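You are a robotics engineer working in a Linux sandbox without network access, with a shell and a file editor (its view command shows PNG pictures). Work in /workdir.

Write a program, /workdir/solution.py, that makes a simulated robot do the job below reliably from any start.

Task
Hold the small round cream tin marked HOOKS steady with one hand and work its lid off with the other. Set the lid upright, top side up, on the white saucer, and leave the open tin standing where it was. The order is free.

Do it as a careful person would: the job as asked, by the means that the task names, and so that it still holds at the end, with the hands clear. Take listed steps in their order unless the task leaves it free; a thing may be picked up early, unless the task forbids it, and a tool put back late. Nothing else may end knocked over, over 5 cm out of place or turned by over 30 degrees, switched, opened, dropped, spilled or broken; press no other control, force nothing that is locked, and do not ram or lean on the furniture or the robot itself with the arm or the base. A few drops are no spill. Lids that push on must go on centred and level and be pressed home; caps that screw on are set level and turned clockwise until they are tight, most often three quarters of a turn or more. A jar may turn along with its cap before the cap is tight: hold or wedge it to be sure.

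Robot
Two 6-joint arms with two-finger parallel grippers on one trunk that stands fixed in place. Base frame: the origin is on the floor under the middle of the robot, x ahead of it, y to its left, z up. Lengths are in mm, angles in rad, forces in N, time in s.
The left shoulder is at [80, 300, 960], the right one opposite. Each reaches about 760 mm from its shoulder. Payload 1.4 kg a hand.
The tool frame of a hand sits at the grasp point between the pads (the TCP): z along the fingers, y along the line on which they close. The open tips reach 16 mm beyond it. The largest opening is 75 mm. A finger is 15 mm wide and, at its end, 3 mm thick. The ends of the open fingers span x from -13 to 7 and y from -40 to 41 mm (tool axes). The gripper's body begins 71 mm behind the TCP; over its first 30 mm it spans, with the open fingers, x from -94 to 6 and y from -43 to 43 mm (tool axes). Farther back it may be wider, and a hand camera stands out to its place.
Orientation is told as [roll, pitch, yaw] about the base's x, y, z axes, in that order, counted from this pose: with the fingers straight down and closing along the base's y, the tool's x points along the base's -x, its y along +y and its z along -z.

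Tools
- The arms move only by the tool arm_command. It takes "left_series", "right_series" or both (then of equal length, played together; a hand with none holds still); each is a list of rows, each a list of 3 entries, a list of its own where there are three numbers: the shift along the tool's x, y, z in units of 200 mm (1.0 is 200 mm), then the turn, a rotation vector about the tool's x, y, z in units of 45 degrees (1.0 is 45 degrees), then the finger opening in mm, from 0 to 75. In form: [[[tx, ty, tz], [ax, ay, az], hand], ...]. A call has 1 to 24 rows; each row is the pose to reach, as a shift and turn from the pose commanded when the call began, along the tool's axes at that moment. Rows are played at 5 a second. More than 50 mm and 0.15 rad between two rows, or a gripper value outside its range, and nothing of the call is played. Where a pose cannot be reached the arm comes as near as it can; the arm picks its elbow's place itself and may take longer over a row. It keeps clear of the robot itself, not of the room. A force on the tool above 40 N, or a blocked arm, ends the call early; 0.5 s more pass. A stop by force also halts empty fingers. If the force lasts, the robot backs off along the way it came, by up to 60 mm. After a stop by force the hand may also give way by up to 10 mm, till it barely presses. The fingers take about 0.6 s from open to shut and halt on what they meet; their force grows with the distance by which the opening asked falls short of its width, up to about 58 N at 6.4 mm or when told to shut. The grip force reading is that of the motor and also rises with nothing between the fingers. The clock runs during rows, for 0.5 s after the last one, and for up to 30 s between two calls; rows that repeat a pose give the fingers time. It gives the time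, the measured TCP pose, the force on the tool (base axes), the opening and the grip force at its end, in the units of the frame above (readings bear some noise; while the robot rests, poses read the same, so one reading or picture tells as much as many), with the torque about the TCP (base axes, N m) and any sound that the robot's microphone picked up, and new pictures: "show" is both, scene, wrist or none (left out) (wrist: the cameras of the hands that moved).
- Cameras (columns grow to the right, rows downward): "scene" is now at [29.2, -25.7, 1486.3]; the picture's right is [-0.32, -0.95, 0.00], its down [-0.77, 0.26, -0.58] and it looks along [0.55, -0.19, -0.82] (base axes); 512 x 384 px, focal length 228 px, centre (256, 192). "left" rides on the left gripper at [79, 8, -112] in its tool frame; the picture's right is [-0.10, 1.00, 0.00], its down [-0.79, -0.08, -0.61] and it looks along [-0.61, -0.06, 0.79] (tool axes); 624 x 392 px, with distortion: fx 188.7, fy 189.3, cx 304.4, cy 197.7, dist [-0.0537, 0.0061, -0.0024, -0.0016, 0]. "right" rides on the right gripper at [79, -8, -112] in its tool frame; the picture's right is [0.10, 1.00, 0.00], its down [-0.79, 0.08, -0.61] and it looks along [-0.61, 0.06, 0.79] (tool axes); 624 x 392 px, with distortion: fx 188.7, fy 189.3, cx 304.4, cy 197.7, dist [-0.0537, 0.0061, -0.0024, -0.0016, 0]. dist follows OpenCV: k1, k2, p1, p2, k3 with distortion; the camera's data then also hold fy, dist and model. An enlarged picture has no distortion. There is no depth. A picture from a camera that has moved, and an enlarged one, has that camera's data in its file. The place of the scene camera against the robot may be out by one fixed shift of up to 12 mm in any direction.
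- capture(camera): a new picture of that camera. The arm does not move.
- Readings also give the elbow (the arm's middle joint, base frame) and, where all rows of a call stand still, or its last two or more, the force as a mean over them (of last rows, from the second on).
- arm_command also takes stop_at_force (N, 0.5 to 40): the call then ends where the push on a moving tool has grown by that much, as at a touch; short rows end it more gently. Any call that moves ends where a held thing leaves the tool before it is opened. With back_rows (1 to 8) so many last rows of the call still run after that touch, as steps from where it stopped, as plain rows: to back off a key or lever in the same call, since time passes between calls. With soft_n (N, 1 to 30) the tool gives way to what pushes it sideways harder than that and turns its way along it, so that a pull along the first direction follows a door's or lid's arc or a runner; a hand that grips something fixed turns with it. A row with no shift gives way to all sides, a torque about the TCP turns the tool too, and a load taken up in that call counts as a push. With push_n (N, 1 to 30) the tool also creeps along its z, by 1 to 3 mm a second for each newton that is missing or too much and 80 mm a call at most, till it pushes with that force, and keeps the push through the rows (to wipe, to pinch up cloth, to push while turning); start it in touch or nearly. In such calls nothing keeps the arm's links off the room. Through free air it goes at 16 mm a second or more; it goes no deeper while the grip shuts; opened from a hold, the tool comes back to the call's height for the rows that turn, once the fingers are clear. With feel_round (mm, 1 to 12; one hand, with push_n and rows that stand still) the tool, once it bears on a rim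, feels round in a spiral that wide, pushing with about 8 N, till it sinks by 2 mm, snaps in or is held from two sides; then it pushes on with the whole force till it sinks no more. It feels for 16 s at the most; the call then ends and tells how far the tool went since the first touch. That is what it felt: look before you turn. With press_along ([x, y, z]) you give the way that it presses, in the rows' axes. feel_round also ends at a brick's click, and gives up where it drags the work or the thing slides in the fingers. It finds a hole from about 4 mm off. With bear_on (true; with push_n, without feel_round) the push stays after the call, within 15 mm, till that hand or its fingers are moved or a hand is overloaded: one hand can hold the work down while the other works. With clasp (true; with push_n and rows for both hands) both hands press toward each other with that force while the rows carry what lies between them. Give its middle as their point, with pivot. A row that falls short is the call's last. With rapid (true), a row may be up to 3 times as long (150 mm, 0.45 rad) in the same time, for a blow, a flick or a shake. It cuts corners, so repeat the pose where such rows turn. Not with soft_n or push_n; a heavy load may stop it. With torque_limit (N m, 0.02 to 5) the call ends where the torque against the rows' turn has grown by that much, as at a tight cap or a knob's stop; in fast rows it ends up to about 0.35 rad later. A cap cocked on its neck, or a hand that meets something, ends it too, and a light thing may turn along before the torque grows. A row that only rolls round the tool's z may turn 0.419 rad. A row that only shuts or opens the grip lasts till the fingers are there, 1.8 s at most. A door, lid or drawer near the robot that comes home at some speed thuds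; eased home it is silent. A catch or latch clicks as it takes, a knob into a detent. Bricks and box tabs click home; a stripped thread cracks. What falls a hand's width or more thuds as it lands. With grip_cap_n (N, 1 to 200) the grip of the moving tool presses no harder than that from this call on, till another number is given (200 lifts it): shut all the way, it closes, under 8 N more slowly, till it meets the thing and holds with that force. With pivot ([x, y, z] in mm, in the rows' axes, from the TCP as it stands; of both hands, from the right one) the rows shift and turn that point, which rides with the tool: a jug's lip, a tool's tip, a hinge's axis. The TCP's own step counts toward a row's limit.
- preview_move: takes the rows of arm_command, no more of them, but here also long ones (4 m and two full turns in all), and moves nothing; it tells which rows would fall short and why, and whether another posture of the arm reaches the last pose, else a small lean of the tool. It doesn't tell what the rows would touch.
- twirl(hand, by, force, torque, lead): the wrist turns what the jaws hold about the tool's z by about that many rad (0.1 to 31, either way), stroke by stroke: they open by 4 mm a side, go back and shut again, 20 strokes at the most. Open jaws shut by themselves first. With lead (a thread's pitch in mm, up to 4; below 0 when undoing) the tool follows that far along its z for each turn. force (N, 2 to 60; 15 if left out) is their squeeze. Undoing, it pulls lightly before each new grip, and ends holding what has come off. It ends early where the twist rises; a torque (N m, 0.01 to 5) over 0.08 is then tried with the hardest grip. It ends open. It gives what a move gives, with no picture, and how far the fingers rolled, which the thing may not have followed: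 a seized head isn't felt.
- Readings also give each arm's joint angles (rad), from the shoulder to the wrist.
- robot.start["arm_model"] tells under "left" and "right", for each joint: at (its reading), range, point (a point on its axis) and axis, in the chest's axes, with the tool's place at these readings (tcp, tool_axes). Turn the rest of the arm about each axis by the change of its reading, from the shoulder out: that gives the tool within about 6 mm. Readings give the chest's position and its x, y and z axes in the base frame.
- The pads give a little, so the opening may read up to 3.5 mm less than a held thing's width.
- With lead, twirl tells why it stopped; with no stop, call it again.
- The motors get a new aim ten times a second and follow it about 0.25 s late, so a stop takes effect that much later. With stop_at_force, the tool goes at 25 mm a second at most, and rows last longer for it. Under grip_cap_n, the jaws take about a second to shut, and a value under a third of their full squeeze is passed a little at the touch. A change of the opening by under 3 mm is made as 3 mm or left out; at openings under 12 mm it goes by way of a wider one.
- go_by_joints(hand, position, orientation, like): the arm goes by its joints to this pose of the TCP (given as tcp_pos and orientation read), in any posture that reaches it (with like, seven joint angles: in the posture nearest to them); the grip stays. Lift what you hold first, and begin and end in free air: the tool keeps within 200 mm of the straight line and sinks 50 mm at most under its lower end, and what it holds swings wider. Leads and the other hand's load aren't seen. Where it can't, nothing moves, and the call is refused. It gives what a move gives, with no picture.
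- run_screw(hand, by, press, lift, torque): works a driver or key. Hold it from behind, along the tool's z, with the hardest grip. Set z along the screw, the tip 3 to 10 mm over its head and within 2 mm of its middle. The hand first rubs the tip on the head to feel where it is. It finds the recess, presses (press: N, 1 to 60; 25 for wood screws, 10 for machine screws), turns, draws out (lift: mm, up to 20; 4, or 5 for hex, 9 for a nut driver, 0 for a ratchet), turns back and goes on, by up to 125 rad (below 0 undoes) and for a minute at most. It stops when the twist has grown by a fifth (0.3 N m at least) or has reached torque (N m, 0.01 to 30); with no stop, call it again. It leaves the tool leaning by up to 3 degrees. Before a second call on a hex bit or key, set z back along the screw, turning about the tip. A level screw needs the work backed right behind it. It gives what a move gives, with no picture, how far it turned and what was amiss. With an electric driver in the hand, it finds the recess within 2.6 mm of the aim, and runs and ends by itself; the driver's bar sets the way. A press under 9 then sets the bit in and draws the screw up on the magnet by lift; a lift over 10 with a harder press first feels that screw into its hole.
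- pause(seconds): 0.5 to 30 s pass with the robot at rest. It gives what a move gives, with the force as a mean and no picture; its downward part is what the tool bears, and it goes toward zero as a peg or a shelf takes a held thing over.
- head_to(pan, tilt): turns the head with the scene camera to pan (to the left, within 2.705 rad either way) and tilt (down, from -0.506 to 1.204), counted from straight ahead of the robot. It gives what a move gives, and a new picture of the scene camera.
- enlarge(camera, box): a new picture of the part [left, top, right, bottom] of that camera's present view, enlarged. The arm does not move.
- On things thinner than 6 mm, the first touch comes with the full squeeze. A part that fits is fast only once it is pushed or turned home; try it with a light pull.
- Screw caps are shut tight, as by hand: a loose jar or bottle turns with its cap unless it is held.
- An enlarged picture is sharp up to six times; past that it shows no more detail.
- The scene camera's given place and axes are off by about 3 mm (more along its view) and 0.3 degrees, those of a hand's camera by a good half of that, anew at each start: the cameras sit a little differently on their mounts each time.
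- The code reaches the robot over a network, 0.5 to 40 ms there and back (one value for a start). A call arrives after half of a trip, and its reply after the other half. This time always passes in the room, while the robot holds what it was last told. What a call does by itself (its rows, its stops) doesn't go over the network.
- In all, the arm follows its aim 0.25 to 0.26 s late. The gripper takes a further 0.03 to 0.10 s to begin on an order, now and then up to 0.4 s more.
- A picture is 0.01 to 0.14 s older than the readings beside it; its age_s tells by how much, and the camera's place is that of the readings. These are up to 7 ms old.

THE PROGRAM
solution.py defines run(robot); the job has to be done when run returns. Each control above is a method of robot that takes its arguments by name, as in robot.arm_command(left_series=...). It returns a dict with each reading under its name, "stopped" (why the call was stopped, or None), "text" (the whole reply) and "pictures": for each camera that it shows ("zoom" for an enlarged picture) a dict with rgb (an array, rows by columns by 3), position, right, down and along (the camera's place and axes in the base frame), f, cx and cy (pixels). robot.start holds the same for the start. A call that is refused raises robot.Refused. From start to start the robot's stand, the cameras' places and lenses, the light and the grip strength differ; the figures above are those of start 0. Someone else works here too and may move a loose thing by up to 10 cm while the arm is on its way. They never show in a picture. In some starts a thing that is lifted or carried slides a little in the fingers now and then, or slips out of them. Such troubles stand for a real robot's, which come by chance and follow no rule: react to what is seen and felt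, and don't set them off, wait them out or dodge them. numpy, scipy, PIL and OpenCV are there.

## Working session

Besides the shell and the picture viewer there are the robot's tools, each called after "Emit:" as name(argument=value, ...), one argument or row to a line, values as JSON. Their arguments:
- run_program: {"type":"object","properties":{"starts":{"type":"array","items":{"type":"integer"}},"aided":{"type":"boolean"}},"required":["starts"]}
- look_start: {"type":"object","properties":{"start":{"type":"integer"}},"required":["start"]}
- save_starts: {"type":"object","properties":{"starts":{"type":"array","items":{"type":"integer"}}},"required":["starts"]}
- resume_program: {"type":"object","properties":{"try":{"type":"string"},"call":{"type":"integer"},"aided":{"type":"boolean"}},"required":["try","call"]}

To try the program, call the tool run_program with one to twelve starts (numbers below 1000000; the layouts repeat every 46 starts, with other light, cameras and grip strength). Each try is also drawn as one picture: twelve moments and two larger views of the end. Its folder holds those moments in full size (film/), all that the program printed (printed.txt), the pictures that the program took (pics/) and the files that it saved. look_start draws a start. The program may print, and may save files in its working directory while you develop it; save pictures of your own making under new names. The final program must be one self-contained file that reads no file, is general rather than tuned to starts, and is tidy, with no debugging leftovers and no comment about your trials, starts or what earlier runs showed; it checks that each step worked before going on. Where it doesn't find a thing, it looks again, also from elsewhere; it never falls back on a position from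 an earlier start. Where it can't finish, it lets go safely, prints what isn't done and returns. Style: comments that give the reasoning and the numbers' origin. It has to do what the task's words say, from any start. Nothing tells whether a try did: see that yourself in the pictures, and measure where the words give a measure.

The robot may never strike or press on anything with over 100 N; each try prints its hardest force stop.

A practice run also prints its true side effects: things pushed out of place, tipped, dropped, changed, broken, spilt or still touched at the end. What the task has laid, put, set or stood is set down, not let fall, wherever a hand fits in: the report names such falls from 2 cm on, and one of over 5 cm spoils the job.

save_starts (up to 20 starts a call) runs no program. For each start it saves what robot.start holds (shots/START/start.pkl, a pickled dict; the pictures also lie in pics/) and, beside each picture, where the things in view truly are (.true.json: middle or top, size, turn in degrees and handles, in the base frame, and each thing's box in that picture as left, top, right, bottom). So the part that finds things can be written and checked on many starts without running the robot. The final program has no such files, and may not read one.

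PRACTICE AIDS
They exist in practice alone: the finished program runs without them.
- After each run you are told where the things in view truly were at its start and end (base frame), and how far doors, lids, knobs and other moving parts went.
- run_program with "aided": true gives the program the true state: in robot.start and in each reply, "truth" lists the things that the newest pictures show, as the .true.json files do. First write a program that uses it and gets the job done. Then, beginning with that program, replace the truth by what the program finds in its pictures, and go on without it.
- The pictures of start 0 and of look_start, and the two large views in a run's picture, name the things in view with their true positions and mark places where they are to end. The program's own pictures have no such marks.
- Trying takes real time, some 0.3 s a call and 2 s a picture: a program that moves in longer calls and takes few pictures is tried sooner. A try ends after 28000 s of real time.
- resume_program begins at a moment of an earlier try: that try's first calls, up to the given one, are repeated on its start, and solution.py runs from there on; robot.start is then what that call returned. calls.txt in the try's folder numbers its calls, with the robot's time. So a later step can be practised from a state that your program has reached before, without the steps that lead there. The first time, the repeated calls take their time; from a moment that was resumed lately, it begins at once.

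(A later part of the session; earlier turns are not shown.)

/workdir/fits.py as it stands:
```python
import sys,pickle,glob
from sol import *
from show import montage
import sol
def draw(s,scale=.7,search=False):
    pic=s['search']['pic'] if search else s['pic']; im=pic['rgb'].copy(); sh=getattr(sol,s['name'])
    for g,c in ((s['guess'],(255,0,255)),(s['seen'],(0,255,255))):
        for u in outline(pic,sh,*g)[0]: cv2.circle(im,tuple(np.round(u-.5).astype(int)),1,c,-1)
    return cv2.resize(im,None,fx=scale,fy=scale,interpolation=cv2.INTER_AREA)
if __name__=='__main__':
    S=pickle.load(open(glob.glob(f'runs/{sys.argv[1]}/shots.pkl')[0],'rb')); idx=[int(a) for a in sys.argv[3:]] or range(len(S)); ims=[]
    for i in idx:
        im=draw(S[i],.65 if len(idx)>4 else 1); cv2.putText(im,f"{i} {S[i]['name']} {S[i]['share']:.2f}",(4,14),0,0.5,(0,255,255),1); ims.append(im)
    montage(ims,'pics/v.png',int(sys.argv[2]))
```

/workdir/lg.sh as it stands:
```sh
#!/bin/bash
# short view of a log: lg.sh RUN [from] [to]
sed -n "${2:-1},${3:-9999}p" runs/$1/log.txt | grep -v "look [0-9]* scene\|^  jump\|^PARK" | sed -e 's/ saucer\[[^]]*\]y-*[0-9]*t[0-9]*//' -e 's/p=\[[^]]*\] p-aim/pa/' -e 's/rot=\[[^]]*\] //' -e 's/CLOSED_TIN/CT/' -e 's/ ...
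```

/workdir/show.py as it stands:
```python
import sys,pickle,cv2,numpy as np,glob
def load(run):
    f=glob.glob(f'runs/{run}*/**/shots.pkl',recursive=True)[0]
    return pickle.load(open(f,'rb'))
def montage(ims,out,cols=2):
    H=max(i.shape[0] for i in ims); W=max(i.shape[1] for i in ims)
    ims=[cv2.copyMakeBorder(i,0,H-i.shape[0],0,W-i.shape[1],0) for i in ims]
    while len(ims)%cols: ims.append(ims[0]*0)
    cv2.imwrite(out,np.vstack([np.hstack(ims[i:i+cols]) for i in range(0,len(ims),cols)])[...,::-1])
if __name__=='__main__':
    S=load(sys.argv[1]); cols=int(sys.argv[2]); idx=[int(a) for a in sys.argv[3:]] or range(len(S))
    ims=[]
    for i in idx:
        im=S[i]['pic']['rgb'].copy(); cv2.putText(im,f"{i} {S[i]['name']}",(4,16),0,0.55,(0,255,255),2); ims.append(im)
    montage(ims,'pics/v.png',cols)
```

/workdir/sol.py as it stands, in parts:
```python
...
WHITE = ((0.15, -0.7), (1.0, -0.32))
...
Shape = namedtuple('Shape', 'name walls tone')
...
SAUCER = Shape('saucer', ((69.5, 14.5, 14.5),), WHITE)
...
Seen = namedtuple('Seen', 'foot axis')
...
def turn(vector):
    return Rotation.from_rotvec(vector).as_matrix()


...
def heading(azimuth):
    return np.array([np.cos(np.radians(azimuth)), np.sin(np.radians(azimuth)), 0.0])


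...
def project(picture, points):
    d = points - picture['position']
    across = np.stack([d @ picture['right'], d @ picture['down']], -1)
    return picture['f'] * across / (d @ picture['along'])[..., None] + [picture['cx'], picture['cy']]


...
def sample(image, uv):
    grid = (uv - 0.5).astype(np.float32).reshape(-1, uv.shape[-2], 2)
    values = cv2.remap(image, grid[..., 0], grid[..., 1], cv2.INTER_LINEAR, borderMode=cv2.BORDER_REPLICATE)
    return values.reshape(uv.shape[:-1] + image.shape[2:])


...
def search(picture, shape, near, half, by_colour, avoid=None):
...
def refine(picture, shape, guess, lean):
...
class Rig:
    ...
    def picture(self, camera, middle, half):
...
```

Emit:
run_program(
  starts=[5,4,3],
  aided=true,
)

```text
start 5: the program ran to its end; ended at 206 s after 235 calls; force stops 0; side effects: none; picture: runs/027_start5/film.png
truly, at the start (base frame, mm): tin middle [670.0, -50.0, 886.0], turned -90.0 degrees; pink-rimmed saucer middle [630.0, -250.0, 868.0], turned -90.0 degrees; tin lid middle [670.0, -50.0, 908.0], turned -90.0 degrees; marker pen middle [780.0, -360.0, 869.0], turned -82.0 degrees; contents card middle [805.0, -220.0, 860.0], turned -90.0 degrees; rabbit figurine middle [809.0, 421.0, 910.0], turned 160.0 degrees; wrapped bundle middle [830.0, 300.0, 888.0], turned -80.0 degrees
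truly, at the end (base frame, mm): tin middle [671.0, -47.0, 886.0], turned -88.0 degrees; pink-rimmed saucer middle [630.0, -250.0, 868.0], turned -90.0 degrees; tin lid middle [618.0, -234.0, 877.0], turned 122.0 degrees; marker pen middle [780.0, -360.0, 869.0], turned -82.0 degrees; rabbit figurine middle [809.0, 421.0, 910.0], turned 160.0 degrees; teacup middle [811.0, 531.0, 891.0], turned 110.0 degrees; teacup middle [819.0, 629.0, 891.0], turned -70.0 degrees; hardware pouch middle [850.0, -518.0, 865.0]; wrapped bundle middle [830.0, 300.0, 888.0], turned -80.0 degrees; contents card middle [805.0, -220.0, 860.0], turned -90.0 degrees; packing tape roll middle [890.0, -370.0, 884.0], turned -90.0 degrees
truly, parts that move: parcel scale tare key slides from 0 (shut) to 3 (open) mm: -0 at the start, -0 to -0 on the way, -0 at the end; label dial turns from 0 (shut) to 180 (open) degrees: 0 at the start, 0 to 0 on the way, 0 at the end; label printer print key slides from 0 (shut) to 3 (open) mm: -0 at the start, -0 to -0 on the way, -0 at the end; label printer switch turns from 0 (shut) to 50 (open) degrees: -0 at the start, -0 to -0 on the way, -0 at the end
pull calls 11
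setback: a move ended early (stopped in row 5 (right hand): the held thing left the tool; the commanded pose is now the measured one)
setback: a move ended early (stopped in row 5 (right hand): the held thing left the tool; the commanded pose is now the measured one)
done

start 4: the program ran to its end; ended at 467 s after 515 calls; force stops 0; side effects: none; picture: runs/027_start4/film.png
truly, at the start (base frame, mm): tin middle [670.0, -100.0, 886.0], turned -90.0 degrees; pink-rimmed saucer middle [630.0, -300.0, 868.0], turned -90.0 degrees; tin lid middle [670.0, -100.0, 908.0], turned -90.0 degrees; marker pen middle [780.0, -410.0, 869.0], turned -82.0 degrees; contents card middle [805.0, -270.0, 860.0], turned -90.0 degrees; rabbit figurine middle [809.0, 371.0, 910.0], turned 160.0 degrees; rubber stamp middle [790.0, -120.0, 898.0], turned -90.0 degrees; wrapped bundle middle [830.0, 250.0, 888.0], turned -80.0 degrees
truly, at the end (base frame, mm): tin middle [533.0, 18.0, 886.0], turned -72.0 degrees; tin lid middle [561.0, -163.0, 866.0], turned -78.0 degrees; pink-rimmed saucer middle [630.0, -300.0, 868.0], turned -90.0 degrees; rubber stamp middle [790.0, -120.0, 898.0], turned -90.0 degrees; small parcel middle [832.0, 60.0, 905.0], turned -90.0 degrees; contents card middle [805.0, -270.0, 860.0], turned -90.0 degrees; wrapped bundle middle [830.0, 250.0, 888.0], turned -80.0 degrees; marker pen middle [780.0, -410.0, 869.0], turned -82.0 degrees; ink pad middle [875.0, -130.0, 866.0], turned -90.0 degrees; rabbit figurine middle [809.0, 371.0, 910.0], turned 160.0 degrees; parcel scale tare key middle [960.0, -10.0, 895.0], slid to -0.0 (shut 0.0, open 3.0)
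truly, parts that move: parcel scale tare key slides from 0 (shut) to 3 (open) mm: -0 at the start, -0 to -0 on the way, -0 at the end; label dial turns from 0 (shut) to 180 (open) degrees: 0 at the start, 0 to 0 on the way, 0 at the end; label printer print key slides from 0 (shut) to 3 (open) mm: -0 at the start, -0 to -0 on the way, -0 at the end; label printer switch turns from 0 (shut) to 50 (open) degrees: -0 at the start, -0 to -0 on the way, -0 at the end
pull calls 7
EXC KeyError()

start 3: the program ran to its end; ended at 400 s after 490 calls; force stops 0; side effects: none; picture: runs/027_start3/film.png
truly, at the start (base frame, mm): tin middle [670.0, 0.0, 886.0], turned -90.0 degrees; pink-rimmed saucer middle [630.0, -200.0, 868.0], turned -90.0 degrees; marker pen middle [780.0, -310.0, 869.0], turned -82.0 degrees; tin lid middle [670.0, 0.0, 908.0], turned -90.0 degrees; contents card middle [805.0, -170.0, 860.0], turned -90.0 degrees; wrapped bundle middle [830.0, 350.0, 888.0], turned -80.0 degrees; rabbit figurine middle [809.0, 471.0, 910.0], turned 160.0 degrees
truly, at the end (base frame, mm): tin middle [532.0, 18.0, 886.0], turned -70.0 degrees; tin lid middle [565.0, -349.0, 866.0], turned -146.0 degrees; pink-rimmed saucer middle [630.0, -200.0, 868.0], turned -90.0 degrees; marker pen middle [780.0, -310.0, 869.0], turned -82.0 degrees; rubber stamp middle [790.0, -20.0, 898.0], turned -90.0 degrees; small parcel middle [832.0, 160.0, 905.0], turned -90.0 degrees; hardware pouch middle [850.0, -468.0, 865.0]; packing tape roll middle [890.0, -320.0, 884.0], turned -90.0 degrees; contents card middle [805.0, -170.0, 860.0], turned -90.0 degrees; ink pad middle [875.0, -30.0, 866.0], turned -90.0 degrees; wrapped bundle middle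 [830.0, 350.0, 888.0], turned -80.0 degrees; parcel scale tare key middle [960.0, 90.0, 895.0], slid to -0.0 (shut 0.0, open 3.0); document sleeve middle [855.0, -710.0, 860.0], its own corners [[755.0, -635.0, 860.0], [755.0, -785.0, 860.0], [955.0, -785.0, 860.0], [955.0, -635.0, 860.0]], 100% lying open
truly, parts that move: parcel scale tare key slides from 0 (shut) to 3 (open) mm: -0 at the start, -0 to -0 on the way, -0 at the end; label dial turns from 0 (shut) to 180 (open) degrees: 0 at the start, 0 to 0 on the way, 0 at the end; label printer print key slides from 0 (shut) to 3 (open) mm: -0 at the start, -0 to -0 on the way, -0 at the end; label printer switch turns from 0 (shut) to 50 (open) degrees: -0 at the start, -0 to -0 on the way, -0 at the end
pull calls 7
EXC KeyError()
```

```bash
cd /workdir && for s in 4 3; do echo == $s; grep "^RES" runs/027_start$s/log.txt | sed -e 's/^RES //' -e 's/  */ /g' | cut -c1-170; done; for s in 5 4 3; do grep "CLOSE\b\|held [lr]\|SQ" runs/027_start$s/log.txt | grep -v look | head -9 | cut -c1-120; done; echo; n=$(grep -n "^PULL_LID" runs/027_start5/log.txt | head -1 | cut -d: -f1); W=170 ./lg.sh 027_start5 $n $((n+75)) | grep -v "^ mv.* r pa[^|]*$" | sed -e 's/l pa=[^|]*|//'
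```

```text
== 4
ph=24/9 g0=[11.8 0.4 9.8] push=4 g1=[12.2 0.6 9.6] 73.7/6 73.7/6 12.5/-1 73.3/10 73.3/22 carried 72.2
ph=17/2 g0=[13.8 0.1 9.9] push=0 g1=[13.2 0.4 9.9] 73.0/6 73.0/7 13.7/-1 73.0/11 72.6/22 carried 72.6
ph=5/8 g0=[12.2 0.2 10.6] push=2 g1=[26.9 2.4 8.6] 73.0/5 13.5/-1 54.7/0 
ph=1/12 g0=[10.9 0.5 12.9] push=1 g1=[28.9 0.2 13.6] 53.6/0 
ph=9/12 g0=[11.4 0.4 12.4] push=6 g1=[28.1 0.4 13.4] 53.6/0 
ph=6/9 g0=[11.4 0.4 12.9] push=0 g1=[28.7 -0. 13.4] 53.6/0 
ph=7/9 g0=[11.4 0.1 9.1] push=1 g1=[14.4 0.8 9.2] 72.6/5 72.6/5 13.9/-1 72.2/10 71.8/22 carried 71.8
ph=14/16 g0=[12.1 0.5 12.1] push=0 g1=[28.1 0.1 14.2] 54.0/0 
ph=23/8 g0=[11.9 0.2 9.4] push=1 g1=[11.9 -0.1 9.2] 73.7/10 12.1/-1 73.3/22 carried 73.3
ph=17/2 g0=[10.7 0.6 12.2] push=1 g1=[29.5 0.2 12.4] 54.0/0 
ph=7/18 g0=[12.8 0.9 11.9] push=0 g1=[33.2 2.2 12.6] 54.0/0 
ph=18/3 g0=[10.2 0.2 13. ] push=3 g1=[35.5 -3.4 10.7] 54.0/0 
ph=3/13 g0=[12.4 0.1 11.6] push=1 g1=[28. 0.4 13.4] 52.8/0 
setback the right camera does not see the lid where it should be
ph=14/16 g0=[12.8 0.4 10.8] push=2 g1=[29.2 1.1 10.9] 53.6/0 
setback the right camera does not see the lid where it should be
ph=19/3 g0=[11.3 0.6 10. ] push=2 g1=[41.2 7.4 9.6] 54.0/0 
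ph=23/10 g0=[11.7 0.2 9.6] push=1 g1=[12.9 0.5 9.7] 73.3/9 11.9/-1 73.0/23 carried 72.6
== 3
ph=6/8 g0=[11.8 0.6 9.6] push=1 g1=[13.4 -4.1 8. ] 73.3/8 73.3/7 12.8/-1 73.3/8 69.6/23 carried 69.6
ph=5/8 g0=[ 9. 0.4 10.6] push=0 g1=[ -2.2 -23.3 7. ] 54.0/0 
ph=11/14 g0=[22.6 -2.5 11.6] push=0 g1=[39.6 3.7 12.1] 54.0/0 
ph=25/2 g0=[ 7.1 0.2 12.2] push=0 g1=[16. 23.6 14. ] 52.9/0 
ph=8/10 g0=[9.2 0.3 8.6] push=0 g1=[-5.3 13.3 3.3] 54.0/0 
ph=6/9 g0=[13.2 -0.7 9.6] push=0 g1=[-5.1 12.8 6.1] 54.0/0 
ph=26/2 g0=[32.1 -4.3 11.7] push=0 g1=[55.5 5.4 12.3] 54.0/0 
ph=14/17 g0=[12.3 -1.2 10.3] push=0 g1=[36. -3.8 12.7] 54.0/0 
ph=16/0 g0=[11.4 -0.5 10.6] push=0 g1=[26.9 -4.4 13.5] 55.9/0 
ph=21/5 g0=[-1.1 -3.5 5.3] push=0 g1=[-3.8 22.5 12.8] 52.9/0 
ph=3/5 g0=[8.7 0.4 8. ] push=0 g1=[ 1.5 -11.8 9. ] 54.0/0 
ph=1/4 g0=[12.7 -0.4 11.1] push=0 g1=[17.2 -7.6 11.9] 55.9/0 
ph=15/18 g0=[8.9 0.3 8.7] push=0 g1=[ -5.7 -29.5 11.6] 52.9/0 
ph=21/5 g0=[ 8.8 -0.4 13.6] push=0 g1=[11.3 26.1 15.4] 54.0/0 
ph=11/14 g0=[9.7 0.4 9.5] push=0 g1=[ -3.4 -30.4 12.7] 55.9/0 
ph=22/7 g0=[ 4.8 -3.6 11.9] push=0 g1=[ 8.3 19.9 11.9] 54.0/0 
ph=22/6 g0=[13. -0.4 9.3] push=0 g1=[ 1.5 24.7 8.2] 54.0/0 
ph=4/6 g0=[9.2 0. 5.8] push=0 g1=[ 4.1 -31.6 8.8] 54.0/0 
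  CLOSE az=26.7 n=7 s=9.7 side=0.7 h=46.6 th=29.0 roll=-0.2 w=75.0
  SQ right CLOSED_TIN True 72.2
  held right az=27 s=11.5 side=0.4 h=46.5 th=29.0 roll=-0.2 w=72.2
  CLOSE az=-91.0 n=13 s=-1.6 side=0.7 h=15.3 th=49.9 roll=0.0 w=75.0
  SQ left CLOSED_TIN True 65.2
  held left az=-91 s=-2.0 side=-0.7 h=18.0 th=49.7 roll=-0.5 w=65.2
  CLOSE az=67.3 n=7 s=10.8 side=0.2 h=46.2 th=40.0 roll=0.1 w=75.0
  SQ right CLOSED_TIN True 72.0
  held right az=67 s=12.0 side=0.2 h=46.2 th=40.4 roll=0.2 w=72.0
  CLOSE az=26.5 n=7 s=11.7 side=1.1 h=44.4 th=29.5 roll=0.1 w=74.9
  SQ right CLOSED_TIN True 72.2
  held right az=27 s=11.1 side=0.8 h=45.2 th=29.5 roll=0.1 w=72.2
  CLOSE az=-91.0 n=7 s=-1.5 side=-0.5 h=14.5 th=50.0 roll=0.2 w=74.9
  SQ left CLOSED_TIN True 65.4
  held left az=-91 s=-1.7 side=-1.4 h=14.5 th=50.0 roll=0.1 w=65.4
  CLOSE az=68.8 n=7 s=10.3 side=0.8 h=45.0 th=40.2 roll=-0.0 w=74.9
  SQ right CLOSED_TIN True 73.0
  held right az=69 s=10.1 side=0.9 h=44.9 th=40.3 roll=-0.0 w=73.0
  CLOSE az=22.5 n=7 s=10.1 side=0.1 h=45.9 th=28.9 roll=-0.0 w=75.1
  SQ right CLOSED_TIN True 72.5
  held right az=22 s=10.8 side=0.3 h=45.9 th=28.9 roll=0.0 w=72.5
  CLOSE az=-91.0 n=7 s=-1.1 side=0.4 h=14.0 th=50.1 roll=0.1 w=75.1
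  SQ left CLOSED_TIN True 64.8
  held left az=-91 s=-0.9 side=0.1 h=14.6 th=50.0 roll=0.2 w=64.8
  CLOSE az=68.3 n=7 s=9.9 side=-0.1 h=46.2 th=40.1 roll=0.2 w=75.1
  SQ right CLOSED_TIN True 72.5
  held right az=68 s=10.9 side=-0.6 h=45.9 th=40.1 roll=0.5 w=72.5

PULL_LID 103 90.5 []
 mv 104  r p=[526.6 -6.5 917.4] p-aim=[ 0.3 -3.1 -1.9] rot=[-0.2 -0.1 -0.3] F=[-4.8 -2.9 -1.7] w=71.8 g=52.4
 mv 105  r p=[525.9 -8.4 918.5] p-aim=[-0.5 -5.7 -7.8] rot=[-1.4 0.4 -0.4] F=[ 2.4 0. -2.1] w=71.5 g=50.8
 mv 106  r p=[525.4 -8. 918.2] p-aim=[ -1.6 -7.6 -15.1] rot=[-2.4 0.9 -0.6] F=[-3.2 -3.2 -2.7] w=71.5 g=50.8
 mv 107  r p=[525.6 -7.9 918.7] p-aim=[ -2.5 -9.4 -21.6] rot=[-3.4 1.4 -0.7] F=[ 3.6 0.4 -2.4] w=71.5 g=50.9
 mv 108  r p=[525.7 -8.2 919.2] p-aim=[ -3.3 -11.5 -28.1] rot=[-4.2 1.9 -0.9] F=[ 6.3 2.4 -2.5] w=71.5 g=50.9
 mv 109  r p=[526.2 -9.1 919. ] p-aim=[ -3.6 -14.5 -35.3] rot=[-5.1 2.4 -1.2] F=[-6. -2.8 -7.2] w=71.5 g=49.9
 mv 110  r p=[526. -9.2 919.7] p-aim=[ -4.2 -17.4 -41.6] rot=[-5.8 3. -1.6] F=[ 7.6 0.8 -4.8] w=71.2 g=50.1
 mv 111  r p=[525.9 -9.1 919.7] p-aim=[ -4.8 -20.2 -48.6] rot=[-6.6 3.5 -2. ] F=[-4.6 -3. -9. ] w=71.2 g=49.7
 mv 112  r p=[525.6 -9.5 920. ] p-aim=[ -5.8 -23.4 -55.3] rot=[-7.3 4.3 -2.4] F=[-3.7 -3.6 -9.9] w=71.2 g=49.7
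 !! 113 98.0 None ['heard: pop']
 mv 113  r p=[531.8 12.5 968.5] p-aim=[ -0.4 -4.5 -13.8] rot=[-1.7 1.2 -0.3] F=[ 1.7 0.8 -0.9] w=71.2 g=49.0
 mv 114  r p=[527.5 -2.7 951.1] p-aim=[0.8 2.9 8.4] rot=[ 0.8 -0.7 0.3] F=[0. 0.4 1.1] w=71.2 g=49.1
CARRY_TO 114 99.9 [67]
 go 116 102.3 n=2 err=[ 1. -1. 2.4] [ 0.3 -0.3 -0.3] r pa=[ 1.3 2.5 -8.1] F=[-0.2 0.8 -0.3] w=68.2 g=52.8
CARRY_TO 116 102.3 [4]
 go 117 105.4 n=1 err=[ 2.6 -1.3 -1.6] [-0.1 0.1 -0.6] r pa=[-2.6 1.3 1.6] F=[ 0.5 -0.2 -0.6] w=68.2 g=53.0
CARRY_TO 118 105.4 [4]
 go 120 106.9 n=2 err=[-0.7 0.2 0.2] [0.1 0. 0. ] r pa=[-3. 1.8 -9.3] F=[-1.9 0.1 -1.5] w=68.2 g=52.7
CARRY_TO 121 106.9 [4]
 go 123 108.7 n=2 err=[ 0.8 -0.2 0.6] [-0. -0.1 -0.1] r pa=[-0.5 0.6 -7.9] F=[ 3.4 1.1 -2.2] w=68.2 g=53.4
CARRY_TO 124 108.7 [4]
 go 126 110.2 n=2 err=[0.1 0.6 3.2] [ 0.1 -0.5 -0. ] r pa=[ -2.3 -0.6 -12.8] F=[ 5.8 1.1 -0.8] w=68.2 g=52.4
CARRY_TO 127 110.2 [5]
 go 129 112.3 n=2 err=[0.7 0.3 2.3] [ 0.1 -0.4 -0.1] r pa=[-1.6 -1.6 -8.1] F=[-0.1 -0.7 0.7] w=68.2 g=52.9
CARRY_TO 130 112.3 [12]
 go 131 113.9 n=1 err=[ 2.4 0.7 -0.8] [0. 0.4 0.1] r pa=[-2.4 -0.7 0.8] F=[-6.8 -2.9 -1. ] w=68.0 g=52.4
CARRY_TO 132 113.9 [-5]
 !! 133 115.7 stopped in row 5 (right hand): the held thing left the tool; the commanded pose is now the measured one ['stopped in row 5 (right hand): the held thing left
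 xx move a move ended early (stopped in row 5 (right hand): the held thing left the tool; the commanded pose is now the measured one)
 xx go a move ended early (stopped in row 5 (right hand): the held thing left the tool; the commanded pose is now the measured one)
 xx carry_to a move ended early (stopped in row 5 (right hand): the held thing left the tool; the commanded pose is now the measured one)
 xx open_tin a move ended early (stopped in row 5 (right hand): the held thing left the tool; the commanded pose is now the measured one)
LET_GO 133 115.7 []
RELEASE 133 115.7 []
 jaws 135 (75.0,) r pa=[0. 0.2 0. ] F=[ 0.8 -1.3 -0.4] w=75.0 g=0.1
LOWER 137 121.2 []
 mv 138 l pa=[ 0.7 -0.3 3.8] F=[4.8 0.2 0.8] w=65.0 g=53.7
 mv 139 l pa=[ 2.1 -0.3 7.2] F=[-0.6 0.2 1.4] w=65.0 g=54.1
 mv 140 l pa=[ 3.1 -1.5 10.6] F=[-8.6 1. 1.7] w=65.0 g=53.9
 mv 141 l pa=[ 3.9 -3. 14.7] F=[1.3 0.8 3.3] w=65.0 g=54.3
 mv 142 l pa=[ 4.9 -4.1 18.3] F=[-0.5 -0.1 3.3] w=65.0 g=54.3
 mv 143 l pa=[ 6.3 -5. 22. ] F=[-0.3 0.3 3.9] w=65.0 g=53.9
 mv 144 l pa=[ 7.5 -6.1 25.3] F=[-6.7 1. 3.5] w=65.0 g=53.8
RELEASE 144 126.2 []
 jaws 146 (75.0,) l pa=[1.8 0.1 2.6] F=[3.4 0. 1.2] w=75.0 g=0.1
RETURN_TIN 158 139.2 []
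TAKE 158 139.2 [33]
 look 161 right #29 OPEN_TIN [538.5 22.1 861.7] ax[ 0.3 -2.7] q=0.92 sc=0.73 s=71.4 side=9.4 h=102.7 th=37.4 roll=-1.8 w=75.0 | tin[542. 17. 886.]y-74t0 in lid[ 618. -234
 go 163 145.8 n=2 err=[-0.4 -0.1 0.4] [-0.4 -0. 0.2] r pa=[ 2.2 -0.5 5.7] F=[ 0.5 -0.3 2.4] w=75.0 g=0.0
 look 164 right #30 OPEN_TIN [536.3 19.6 861.7] ax[ 0.8 -1.9] q=0.75 sc=0.66 s=42.6 side=-0.4 h=69.9 th=27.9 roll=0.7 w=75.0 | tin[542. 17. 886.]y-74t0 in lid[ 618. -234.
 label 15.415120784938253 32.515120784938254
 go 166 147.9 n=2 err=[-1. -0.7 -2.2] [-0. 0.4 -0.1] r pa=[-2.2 0.2 2.8] F=[-4.8 -1.6 0. ] w=75.0 g=0.1
 look 167 right #31 OPEN_TIN [541.8 17.8 861.1] ax[ 0.8 -2. ] q=0.74 sc=0.51 s=16.8 side=-4.9 h=49.8 th=28.7 roll=-0.3 w=75.0 | tin[542. 17. 886.]y-74t0 in lid[ 618. -234
 look 170 right #32 OPEN_TIN [541.2 17.7 861.2] ax[ 0.8 -2.1] q=0.62 sc=0.52 s=-1.7 side=-0.2 h=44.8 th=28.6 roll=-0.2 w=75.0 | tin[542. 17. 886.]y-74t0 in lid[ 618. -234
 look 174 right #33 OPEN_TIN [541.4 17.3 861.2] ax[ 0.8 -2.2] q=0.63 sc=0.53 s=-4.6 side=-0.3 h=43.2 th=29.1 roll=-0.1 w=75.0 | tin[542. 17. 886.]y-74t0 in lid[ 618. -234
 CLOSE az=37.9 n=7 s=-4.6 side=-0.3 h=43.2 th=29.1 roll=-0.1 w=75.0
 jaws 175 (55.0, 25) r pa=[-1.5 -0.7 3.6] F=[-3.5 -2.9 0.8] w=65.5 g=21.8
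 SQ right OPEN_TIN True 65.5
 look 176 right #34 OPEN_TIN [540.8 17.6 861.4] ax[ 0.8 -2.3] q=0.53 sc=0.49 s=-5.1 side=0.6 h=42.6 th=29.1 roll=-0.2 w=65.5 | tin[542. 18. 886.]y-74t0 in lid[ 618. -234.
 held right az=38 s=-5.1 side=0.6 h=42.6 th=29.1 roll=-0.2 w=65.5
CARRY_TO 176 154.3 [38]
 go 178 156.6 n=2 err=[ 1. 0.9 -1.5] [-0. 0.1 0. ] r pa=[ -4. -2. -12.2] F=[-3.8 -2.2 -2. ] w=64.5 g=17.6
CARRY_TO 178 156.6 [23]
 !! 179 158.4 stopped in row 5 (right hand): the held thing left the tool; the commanded pose is now the measured one ['stopped in row 5 (right hand): the held thing left
 xx move a move ended early (stopped in row 5 (right hand): the held thing left the tool; the commanded pose is now the measured one)
 xx go a move ended early (stopped in row 5 (right hand): the held thing left the tool; the commanded pose is now the measured one)
 xx carry_to a move ended early (stopped in row 5 (right hand): the held thing left the tool; the commanded pose is now the measured one)
 xx return_tin a move ended early (stopped in row 5 (right hand): the held thing left the tool; the commanded pose is now the measured one)
```

```bash
cd /workdir && grep "right #[0-9]* LID" runs/027_start3/log.txt | head -22 | sed -e 's/ | .*lid/ lid/' -e 's/saucer.*//' | cut -c1-170; python3 fits.py 027_start3 3 $(grep "right #[0-9]* LID" runs/027_start3/log.txt | head -12 | sed -e 's/.*#\([0-9]*\).*/\1/' | sed -n '1p;2p;4p;8p;10p;12p')
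```

```text
  look 148 right #23 LID [ 563.  -348.1  841.8] ax[ 3.5 -2.6] q=0.84 sc=0.60 s=90.0 side=1.7 h=77.7 th=38.6 roll=-3.0 w=75.1 lid[ 562. -351.  866.]y-142t0 
  look 151 right #24 LID [ 566.1 -350.9  845.5] ax[ 3.3 -2.6] q=0.86 sc=0.67 s=36.7 side=-2.6 h=12.9 th=40.0 roll=-0.1 w=75.1 lid[ 562. -351.  866.]y-142t0 
  look 154 right #25 LID [ 567.1 -350.7  846.4] ax[ 3.2 -2.6] q=0.90 sc=0.66 s=18.7 side=-0.0 h=9.8 th=39.9 roll=0.1 w=75.1 lid[ 562. -351.  866.]y-142t0 
  look 158 right #26 LID [ 566.7 -350.2  847.1] ax[ 3.3 -2.7] q=0.88 sc=0.63 s=10.8 side=0.1 h=9.6 th=39.8 roll=0.1 w=75.1 lid[ 563. -352.  866.]y-142t0 
  look 160 right #27 LID [ 567.6 -348.8  847.2] ax[ 3.2 -2.6] q=0.88 sc=0.63 s=11.8 side=0.6 h=9.6 th=39.7 roll=-0.1 w=75.1 lid[ 563. -352.  866.]y-142t0 
  look 163 right #28 LID [ 568.3 -349.2  847.4] ax[ 3.2 -2.4] q=0.88 sc=0.62 s=12.8 side=0.4 h=9.3 th=39.9 roll=0.2 w=73.3 lid[ 563. -352.  867.]y-141t0 
  look 166 right #29 LID [ 568.2 -353.7  848.5] ax[ 3.1 -2.7] q=0.80 sc=0.53 s=13.4 side=-4.1 h=8.0 th=39.9 roll=-0.1 w=69.6 lid[ 568. -352.  869.]y-146t3 
  look 181 right #30 LID [ 560.  -351.3  858.6] ax[5.7 0.1] q=0.74 sc=0.57 s=39.2 side=-5.1 h=11.4 th=38.3 roll=-0.1 w=75.1 lid[ 565. -349.  866.]y-146t0 
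  look 183 right #31 LID [ 569.  -351.8  870.3] ax[ 5.9 -0.1] q=0.55 sc=0.52 s=39.9 side=1.3 h=5.0 th=39.2 roll=0.1 w=75.1 lid[ 565. -349.  866.]y-146t0 
  look 186 right #32 LID [ 561.4 -349.8  877.1] ax[ 6.2 -0.1] q=0.65 sc=0.51 s=9.0 side=0.2 h=4.7 th=39.7 roll=0.0 w=75.1 lid[ 565. -349.  866.]y-146t0 
  look 190 right #33 LID [ 558.  -348.6  881.4] ax[ 6.3 -0.1] q=0.60 sc=0.49 s=5.2 side=-0.7 h=8.3 th=39.3 roll=-0.1 w=75.1 lid[ 565. -349.  866.]y-146t0 
  look 192 right #34 LID [ 550.7 -345.4  882.5] ax[ 6.6 -0. ] q=0.66 sc=0.49 s=2.7 side=1.6 h=3.8 th=40.5 roll=-0.1 w=75.1 lid[ 565. -349.  866.]y-146t0 
  look 194 right #35 LID [ 542.  -344.9  887.1] ax[6.5 0.2] q=0.60 sc=0.46 s=0.2 side=-2.2 h=9.7 th=39.6 roll=0.3 w=75.1 lid[ 565. -349.  866.]y-146t0 
  look 196 right #36 LID [ 539.3 -343.9  887. ] ax[6.5 0.1] q=0.54 sc=0.46 s=9.0 side=0.4 h=10.6 th=39.9 roll=-0.3 w=75.1 lid[ 565. -349.  866.]y-146t0 
  look 198 right #37 LID [ 521.3 -364.8  890.3] ax[6.4 0.3] q=0.50 sc=0.43 s=-2.2 side=-23.3 h=7.0 th=40.4 roll=-0.1 w=54.0 lid[ 565. -349.  866.]y-146t0 
  look 201 right #38 LID [ 511.7 -364.6  893.7] ax[6.4 0.4] q=0.57 sc=0.46 s=20.7 side=-1.9 h=12.6 th=40.0 roll=-0.1 w=75.1 lid[ 565. -349.  866.]y-146t0 
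  look 204 right #39 LID [ 502.5 -362.7  894.2] ax[6.3 0.4] q=0.57 sc=0.49 s=7.4 side=0.6 h=11.3 th=40.0 roll=0.1 w=75.1 lid[ 565. -349.  866.]y-146t0 
  look 208 right #40 LID [ 499.5 -362.2  893.2] ax[6.3 0.5] q=0.56 sc=0.48 s=8.6 side=0.4 h=10.3 th=40.1 roll=-0.2 w=75.1 lid[ 565. -349.  866.]y-146t0 
  look 210 right #41 LID [ 499.8 -361.4  892.7] ax[6.3 0.5] q=0.60 sc=0.49 s=9.2 side=0.1 h=10.5 th=40.1 roll=0.3 w=75.1 lid[ 565. -349.  866.]y-146t0 
  look 212 right #42 LID [ 492.  -359.5  893.6] ax[6.3 0.6] q=0.55 sc=0.49 s=4.1 side=1.1 h=9.3 th=40.1 roll=0.1 w=75.1 lid[ 565. -349.  866.]y-146t0 
  look 214 right #43 LID [ 504.  -362.4  890.1] ax[6.2 0.7] q=0.62 sc=0.49 s=22.6 side=-2.5 h=11.6 th=40.1 roll=0.2 w=75.1 lid[ 565. -349.  866.]y-146t0 
  look 216 right #44 LID [ 520.3 -357.9  887. ] ax[6.3 0.7] q=0.74 sc=0.46 s=39.6 side=3.7 h=12.1 th=40.1 roll=0.1 w=54.0 lid[ 565. -349.  866.]y-146t0 
```

View /workdir/pics/v.png

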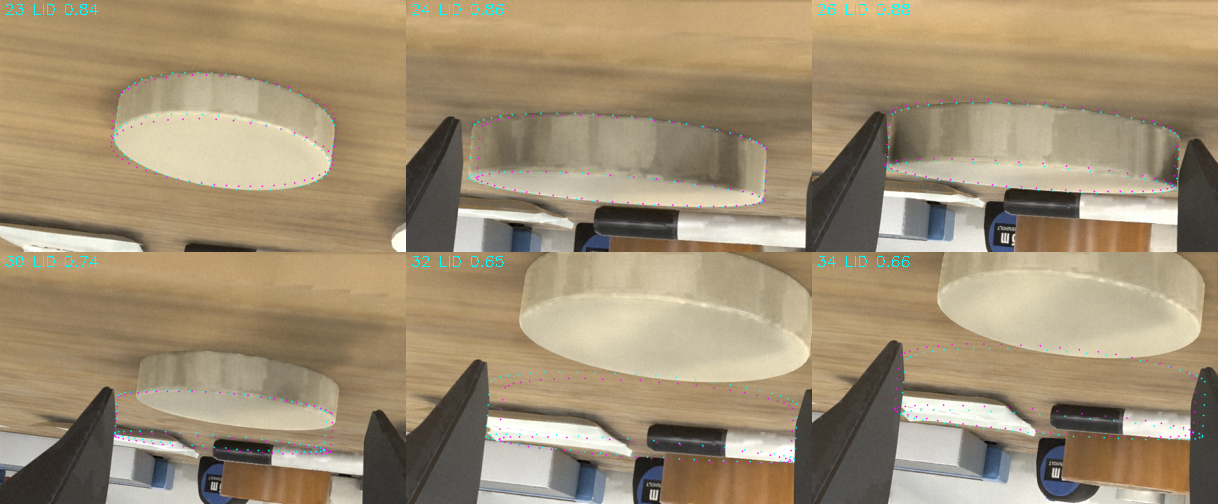

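```bash
cd /workdir && cat > t13.py <<'EOF'
import pickle,glob,sol,time
from fits import *
np.set_printoptions(precision=1,suppress=True,linewidth=200)
def tone_all(picture, shape, feet, axis):
    log = np.log(cv2.GaussianBlur(picture['rgb'].astype(np.float32), (0, 0), 1.5) + 12)
    tones = np.dstack([log.mean(2), log[..., 0] - log[..., 2]])
    return tones
ims=[]
for f in ('027_start4','027_start3'):
    for P in pickle.load(open(f'runs/{f}/wide.pkl','rb')):
        pic=P['pic']; near=Seen(*P['near']); T={t['name'][-3:]:np.array(t['centre']) for t in P['truth']}
        p,R=P['pose']; lid=p+R@P['held'][0]; true=lid+T['cer']-T['lid']+[0,0,-1.5] if 'lid' in T else np.zeros(3)
        t0=time.time(); foot,sc=search(pic,SAUCER,near,(125,125,20),True); t1=time.time(); seen,share=refine(pic,SAUCER,Seen(foot,near.axis),.03)
        print(f[4:],P['d'],P['above'],'prior',P['true'][0]-true,'found',foot-true,f'{sc:.2f}','ref',seen.foot-true,f'{share:.2f} {t1-t0:.1f}s')
        if f[-1]=='4' or P['d']==(0,0): ims.append(draw(dict(pic=pic,name='SAUCER',guess=(foot,near.axis),seen=seen),.5))
montage(ims,'pics/v.png',4)
EOF
python3 t13.py
```

```text
start4 (0, 0) 45 prior [ 1.5 -1.2  2. ] found [ 0.2 -3.2 -1.1] 0.66 ref [-1.8 -1.9  1.2] 0.96 0.7s
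start4 (0, 0) 60 prior [ 1.3 -1.2  0.7] found [ 0.5 -1.3 -0.9] 0.74 ref [-1.7 -1.5  1.2] 0.96 0.7s
start4 (-35, 0) 60 prior [ 2.  -2.1  2.2] found [ 0.5  0.3 -0.9] 0.77 ref [-2.4 -0.4  1.4] 0.71 0.6s
start4 (-35, 0) 75 prior [ 1.9 -2.7  1.2] found [-2.6 -0.2  1.5] 0.86 ref [-2.4 -0.4  1.2] 0.75 0.6s
start4 (-100, 0) 60 prior [ 1.9 -2.6  2. ] found [-1.2  1.2 -1.1] 0.71 ref [-4.5  1.8  1.4] 0.69 0.6s
start4 (-60, 70) 60 prior [ 1.5 -4.9  2.4] found [-3.3  3.6  2.6] 0.75 ref [-1.2  1.9  2. ] 0.67 0.7s
start4 (-35, -90) 60 prior [ 2.  -1.5  1.7] found [-2.7 -0.9 -2.7] 0.80 ref [-5.7 -1.2 -0.4] 0.69 0.6s
start4 (20, -70) 60 prior [ 1.4 -3.8  1.9] found [-4.3 -1.8 -0.4] 0.84 ref [-4.4 -2.7 -0. ] 0.69 0.6s
start3 (0, 0) 45 prior [ 2.6 -8.8  3.5] found [-6.3  0.6  4.1] 0.56 ref [-4.6  1.6  3.3] 0.96 0.6s
start3 (0, 0) 60 prior [ 3.4 -9.7  3.1] found [-19.1   2.8   9.1] 0.63 ref [-14.4   3.6   6.5] 0.79 0.6s
start3 (-35, 0) 60 prior [  3.1 -11.3   2.9] found [-11.1  -0.1   2.4] 0.64 ref [-6.7  0.6  1. ] 0.94 0.5s
start3 (-35, 0) 75 prior [  3.2 -10.4   2.7] found [-8.4  1.6  3.4] 0.65 ref [-6.7  2.3  1. ] 0.83 0.5s
start3 (-100, 0) 60 prior [  4.  -10.3   3.4] found [-14.8  -2.   -3.6] 0.64 ref [-9.7 -1.2 -3.4] 0.77 0.6s
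start3 (-60, 70) 60 prior [ 3.1 -9.8  3.4] found [-13.8   0.3  -3.6] 0.69 ref [-11.2   0.8  -3.1] 0.83 0.5s
start3 (-35, -90) 60 prior [ 3.  -9.2  3.7] found [-17.6  -4.1   9.5] 0.61 ref [-11.5  -1.    7.5] 0.81 0.6s
start3 (20, -70) 60 prior [  2.7 -12.2   2.8] found [-18.9 -24.2  18.8] 0.62 ref [-18.  -22.2  18.2] 0.79 0.6s
```

View /workdir/pics/v.png

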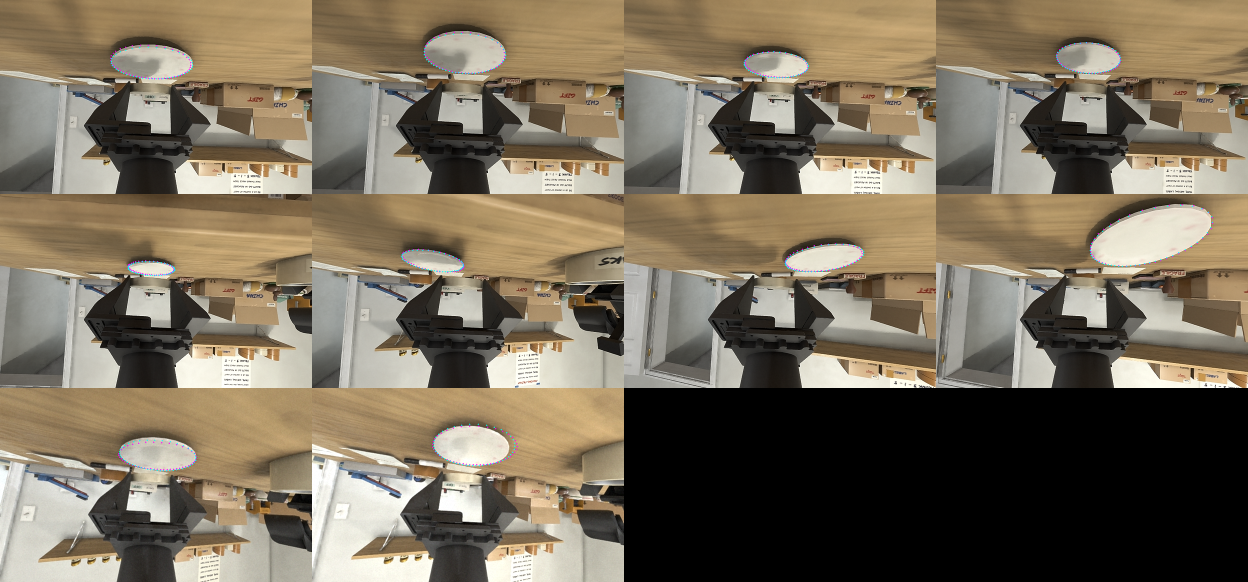

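```bash
cd /workdir && cat > t14.py <<'EOF'
import pickle,glob,sol,time
from fits import *
np.set_printoptions(precision=2,suppress=True,linewidth=220)
D=[]
for f in ('027_start4','027_start3'):
    for P in pickle.load(open(f'runs/{f}/wide.pkl','rb')):
        T={t['name'][-3:]:np.array(t['centre']) for t in P['truth']}; p,R=P['pose']; lid=p+R@P['held'][0]
        D.append((P['pic'],Seen(*P['near']),lid+T['cer']-T['lid']+[0,0,-1.5]))
S=pickle.load(open('runs/025_start2/shots.pkl','rb')); q=S[72]['search']; D.append((q['pic'],Seen(*q['near']),np.array([632,-246,865.])))
def top_tone(picture, shape, feet, axis):
    log = np.log(cv2.GaussianBlur(picture['rgb'].astype(np.float32), (0, 0), 1.5) + 12)
    tones = np.dstack([log.mean(2), log[..., 0] - log[..., 2]])
    wood = tones[tones[..., 1] > np.median(tones[..., 1])]
    radius, _, top = shape.walls[-1]
    ring = np.array([np.cross(axis, heading(angle)) for angle in range(0, 360, 30)])
    face = sample(tones, project(picture, feet[:, None] + top * axis + 0.75 * radius * ring))
    return face - np.median(wood, 0)
for walls in (((69.5,14.5,14.5),),((70,11.5,15),)):
  sh=Shape('s',walls,WHITE)
  for tilts in ((0,),(-3,0,3),(-4,-2,0,2,4)):
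    E=[];SC=[];W=[]
    for pic,near,true in D:
        c=[]
        for t in tilts:
            ax=turn(np.radians(t)*pic['right'])@near.axis; c.append((*search(pic,sh,Seen(near.foot,ax),(125,125,20),True)[::-1],ax))
        sc,foot,ax=max(c,key=lambda x:x[0]); seen,share=refine(pic,sh,Seen(foot,ax),.03); E.append(np.linalg.norm(seen.foot-true)); SC.append(sc)
        t=top_tone(pic,sh,foot[None],ax)[0]; W.append(int(((t>sh.tone[0])&(t<sh.tone[1])).all(1).sum()))
    print(walls,tilts,'\n',np.round(E),'\n',np.array(SC),W)
EOF
python3 t14.py
```

```text
((69.5, 14.5, 14.5),) (0,) 
 [  3.   3.   3.   3.   5.   3.   6.   5.   6.  16.   7.   7.  10.  12.  14.  34. 120.] 
 [0.66 0.74 0.77 0.86 0.71 0.75 0.8  0.84 0.56 0.63 0.64 0.65 0.64 0.69 0.61 0.62 0.57] [8, 10, 11, 11, 12, 12, 12, 12, 12, 12, 12, 12, 12, 12, 12, 9, 6]
((69.5, 14.5, 14.5),) (-3, 0, 3) 
 [ 3.  3.  3.  3.  5.  3.  6.  5.  6.  7.  8.  8. 10. 11.  5.  7.  4.] 
 [0.68 0.75 0.77 0.86 0.71 0.75 0.8  0.84 0.73 0.82 0.75 0.85 0.75 0.8  0.69 0.72 0.73] [8, 10, 11, 11, 12, 12, 12, 12, 12, 12, 12, 12, 12, 12, 12, 12, 12]
((69.5, 14.5, 14.5),) (-4, -2, 0, 2, 4) 
 [ 3.  3.  3.  3.  5.  3.  6.  5.  6.  7.  8.  8. 10. 11.  5.  7.  4.] 
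 [0.67 0.78 0.77 0.86 0.72 0.75 0.8  0.84 0.75 0.8  0.75 0.83 0.77 0.8  0.71 0.71 0.72] [8, 10, 11, 11, 12, 12, 12, 12, 12, 12, 12, 12, 12, 12, 12, 12, 12]
((70, 11.5, 15),) (0,) 
 [2. 2. 1. 1. 2. 3. 3. 3. 5. 5. 5. 6. 7. 9. 4. 7. 3.] 
 [0.73 0.74 0.75 0.8  0.71 0.77 0.81 0.65 0.58 0.71 0.68 0.75 0.7  0.75 0.65 0.61 0.62] [8, 9, 10, 11, 12, 12, 12, 12, 12, 12, 12, 12, 12, 12, 12, 12, 12]
((70, 11.5, 15),) (-3, 0, 3) 
 [2. 2. 1. 1. 2. 3. 3. 3. 5. 5. 5. 6. 7. 9. 4. 7. 3.] 
 [0.73 0.74 0.75 0.8  0.71 0.77 0.81 0.65 0.64 0.72 0.77 0.8  0.79 0.78 0.75 0.7  0.71] [8, 9, 10, 11, 12, 12, 12, 12, 12, 12, 12, 12, 12, 12, 12, 12, 12]
((70, 11.5, 15),) (-4, -2, 0, 2, 4) 
 [2. 2. 1. 1. 2. 3. 3. 3. 5. 5. 5. 6. 7. 9. 4. 7. 3.] 
 [0.73 0.74 0.75 0.81 0.71 0.77 0.81 0.65 0.64 0.76 0.78 0.8  0.79 0.76 0.75 0.69 0.73] [8, 9, 10, 10, 12, 12, 12, 12, 12, 12, 12, 12, 12, 12, 12, 12, 12]
```

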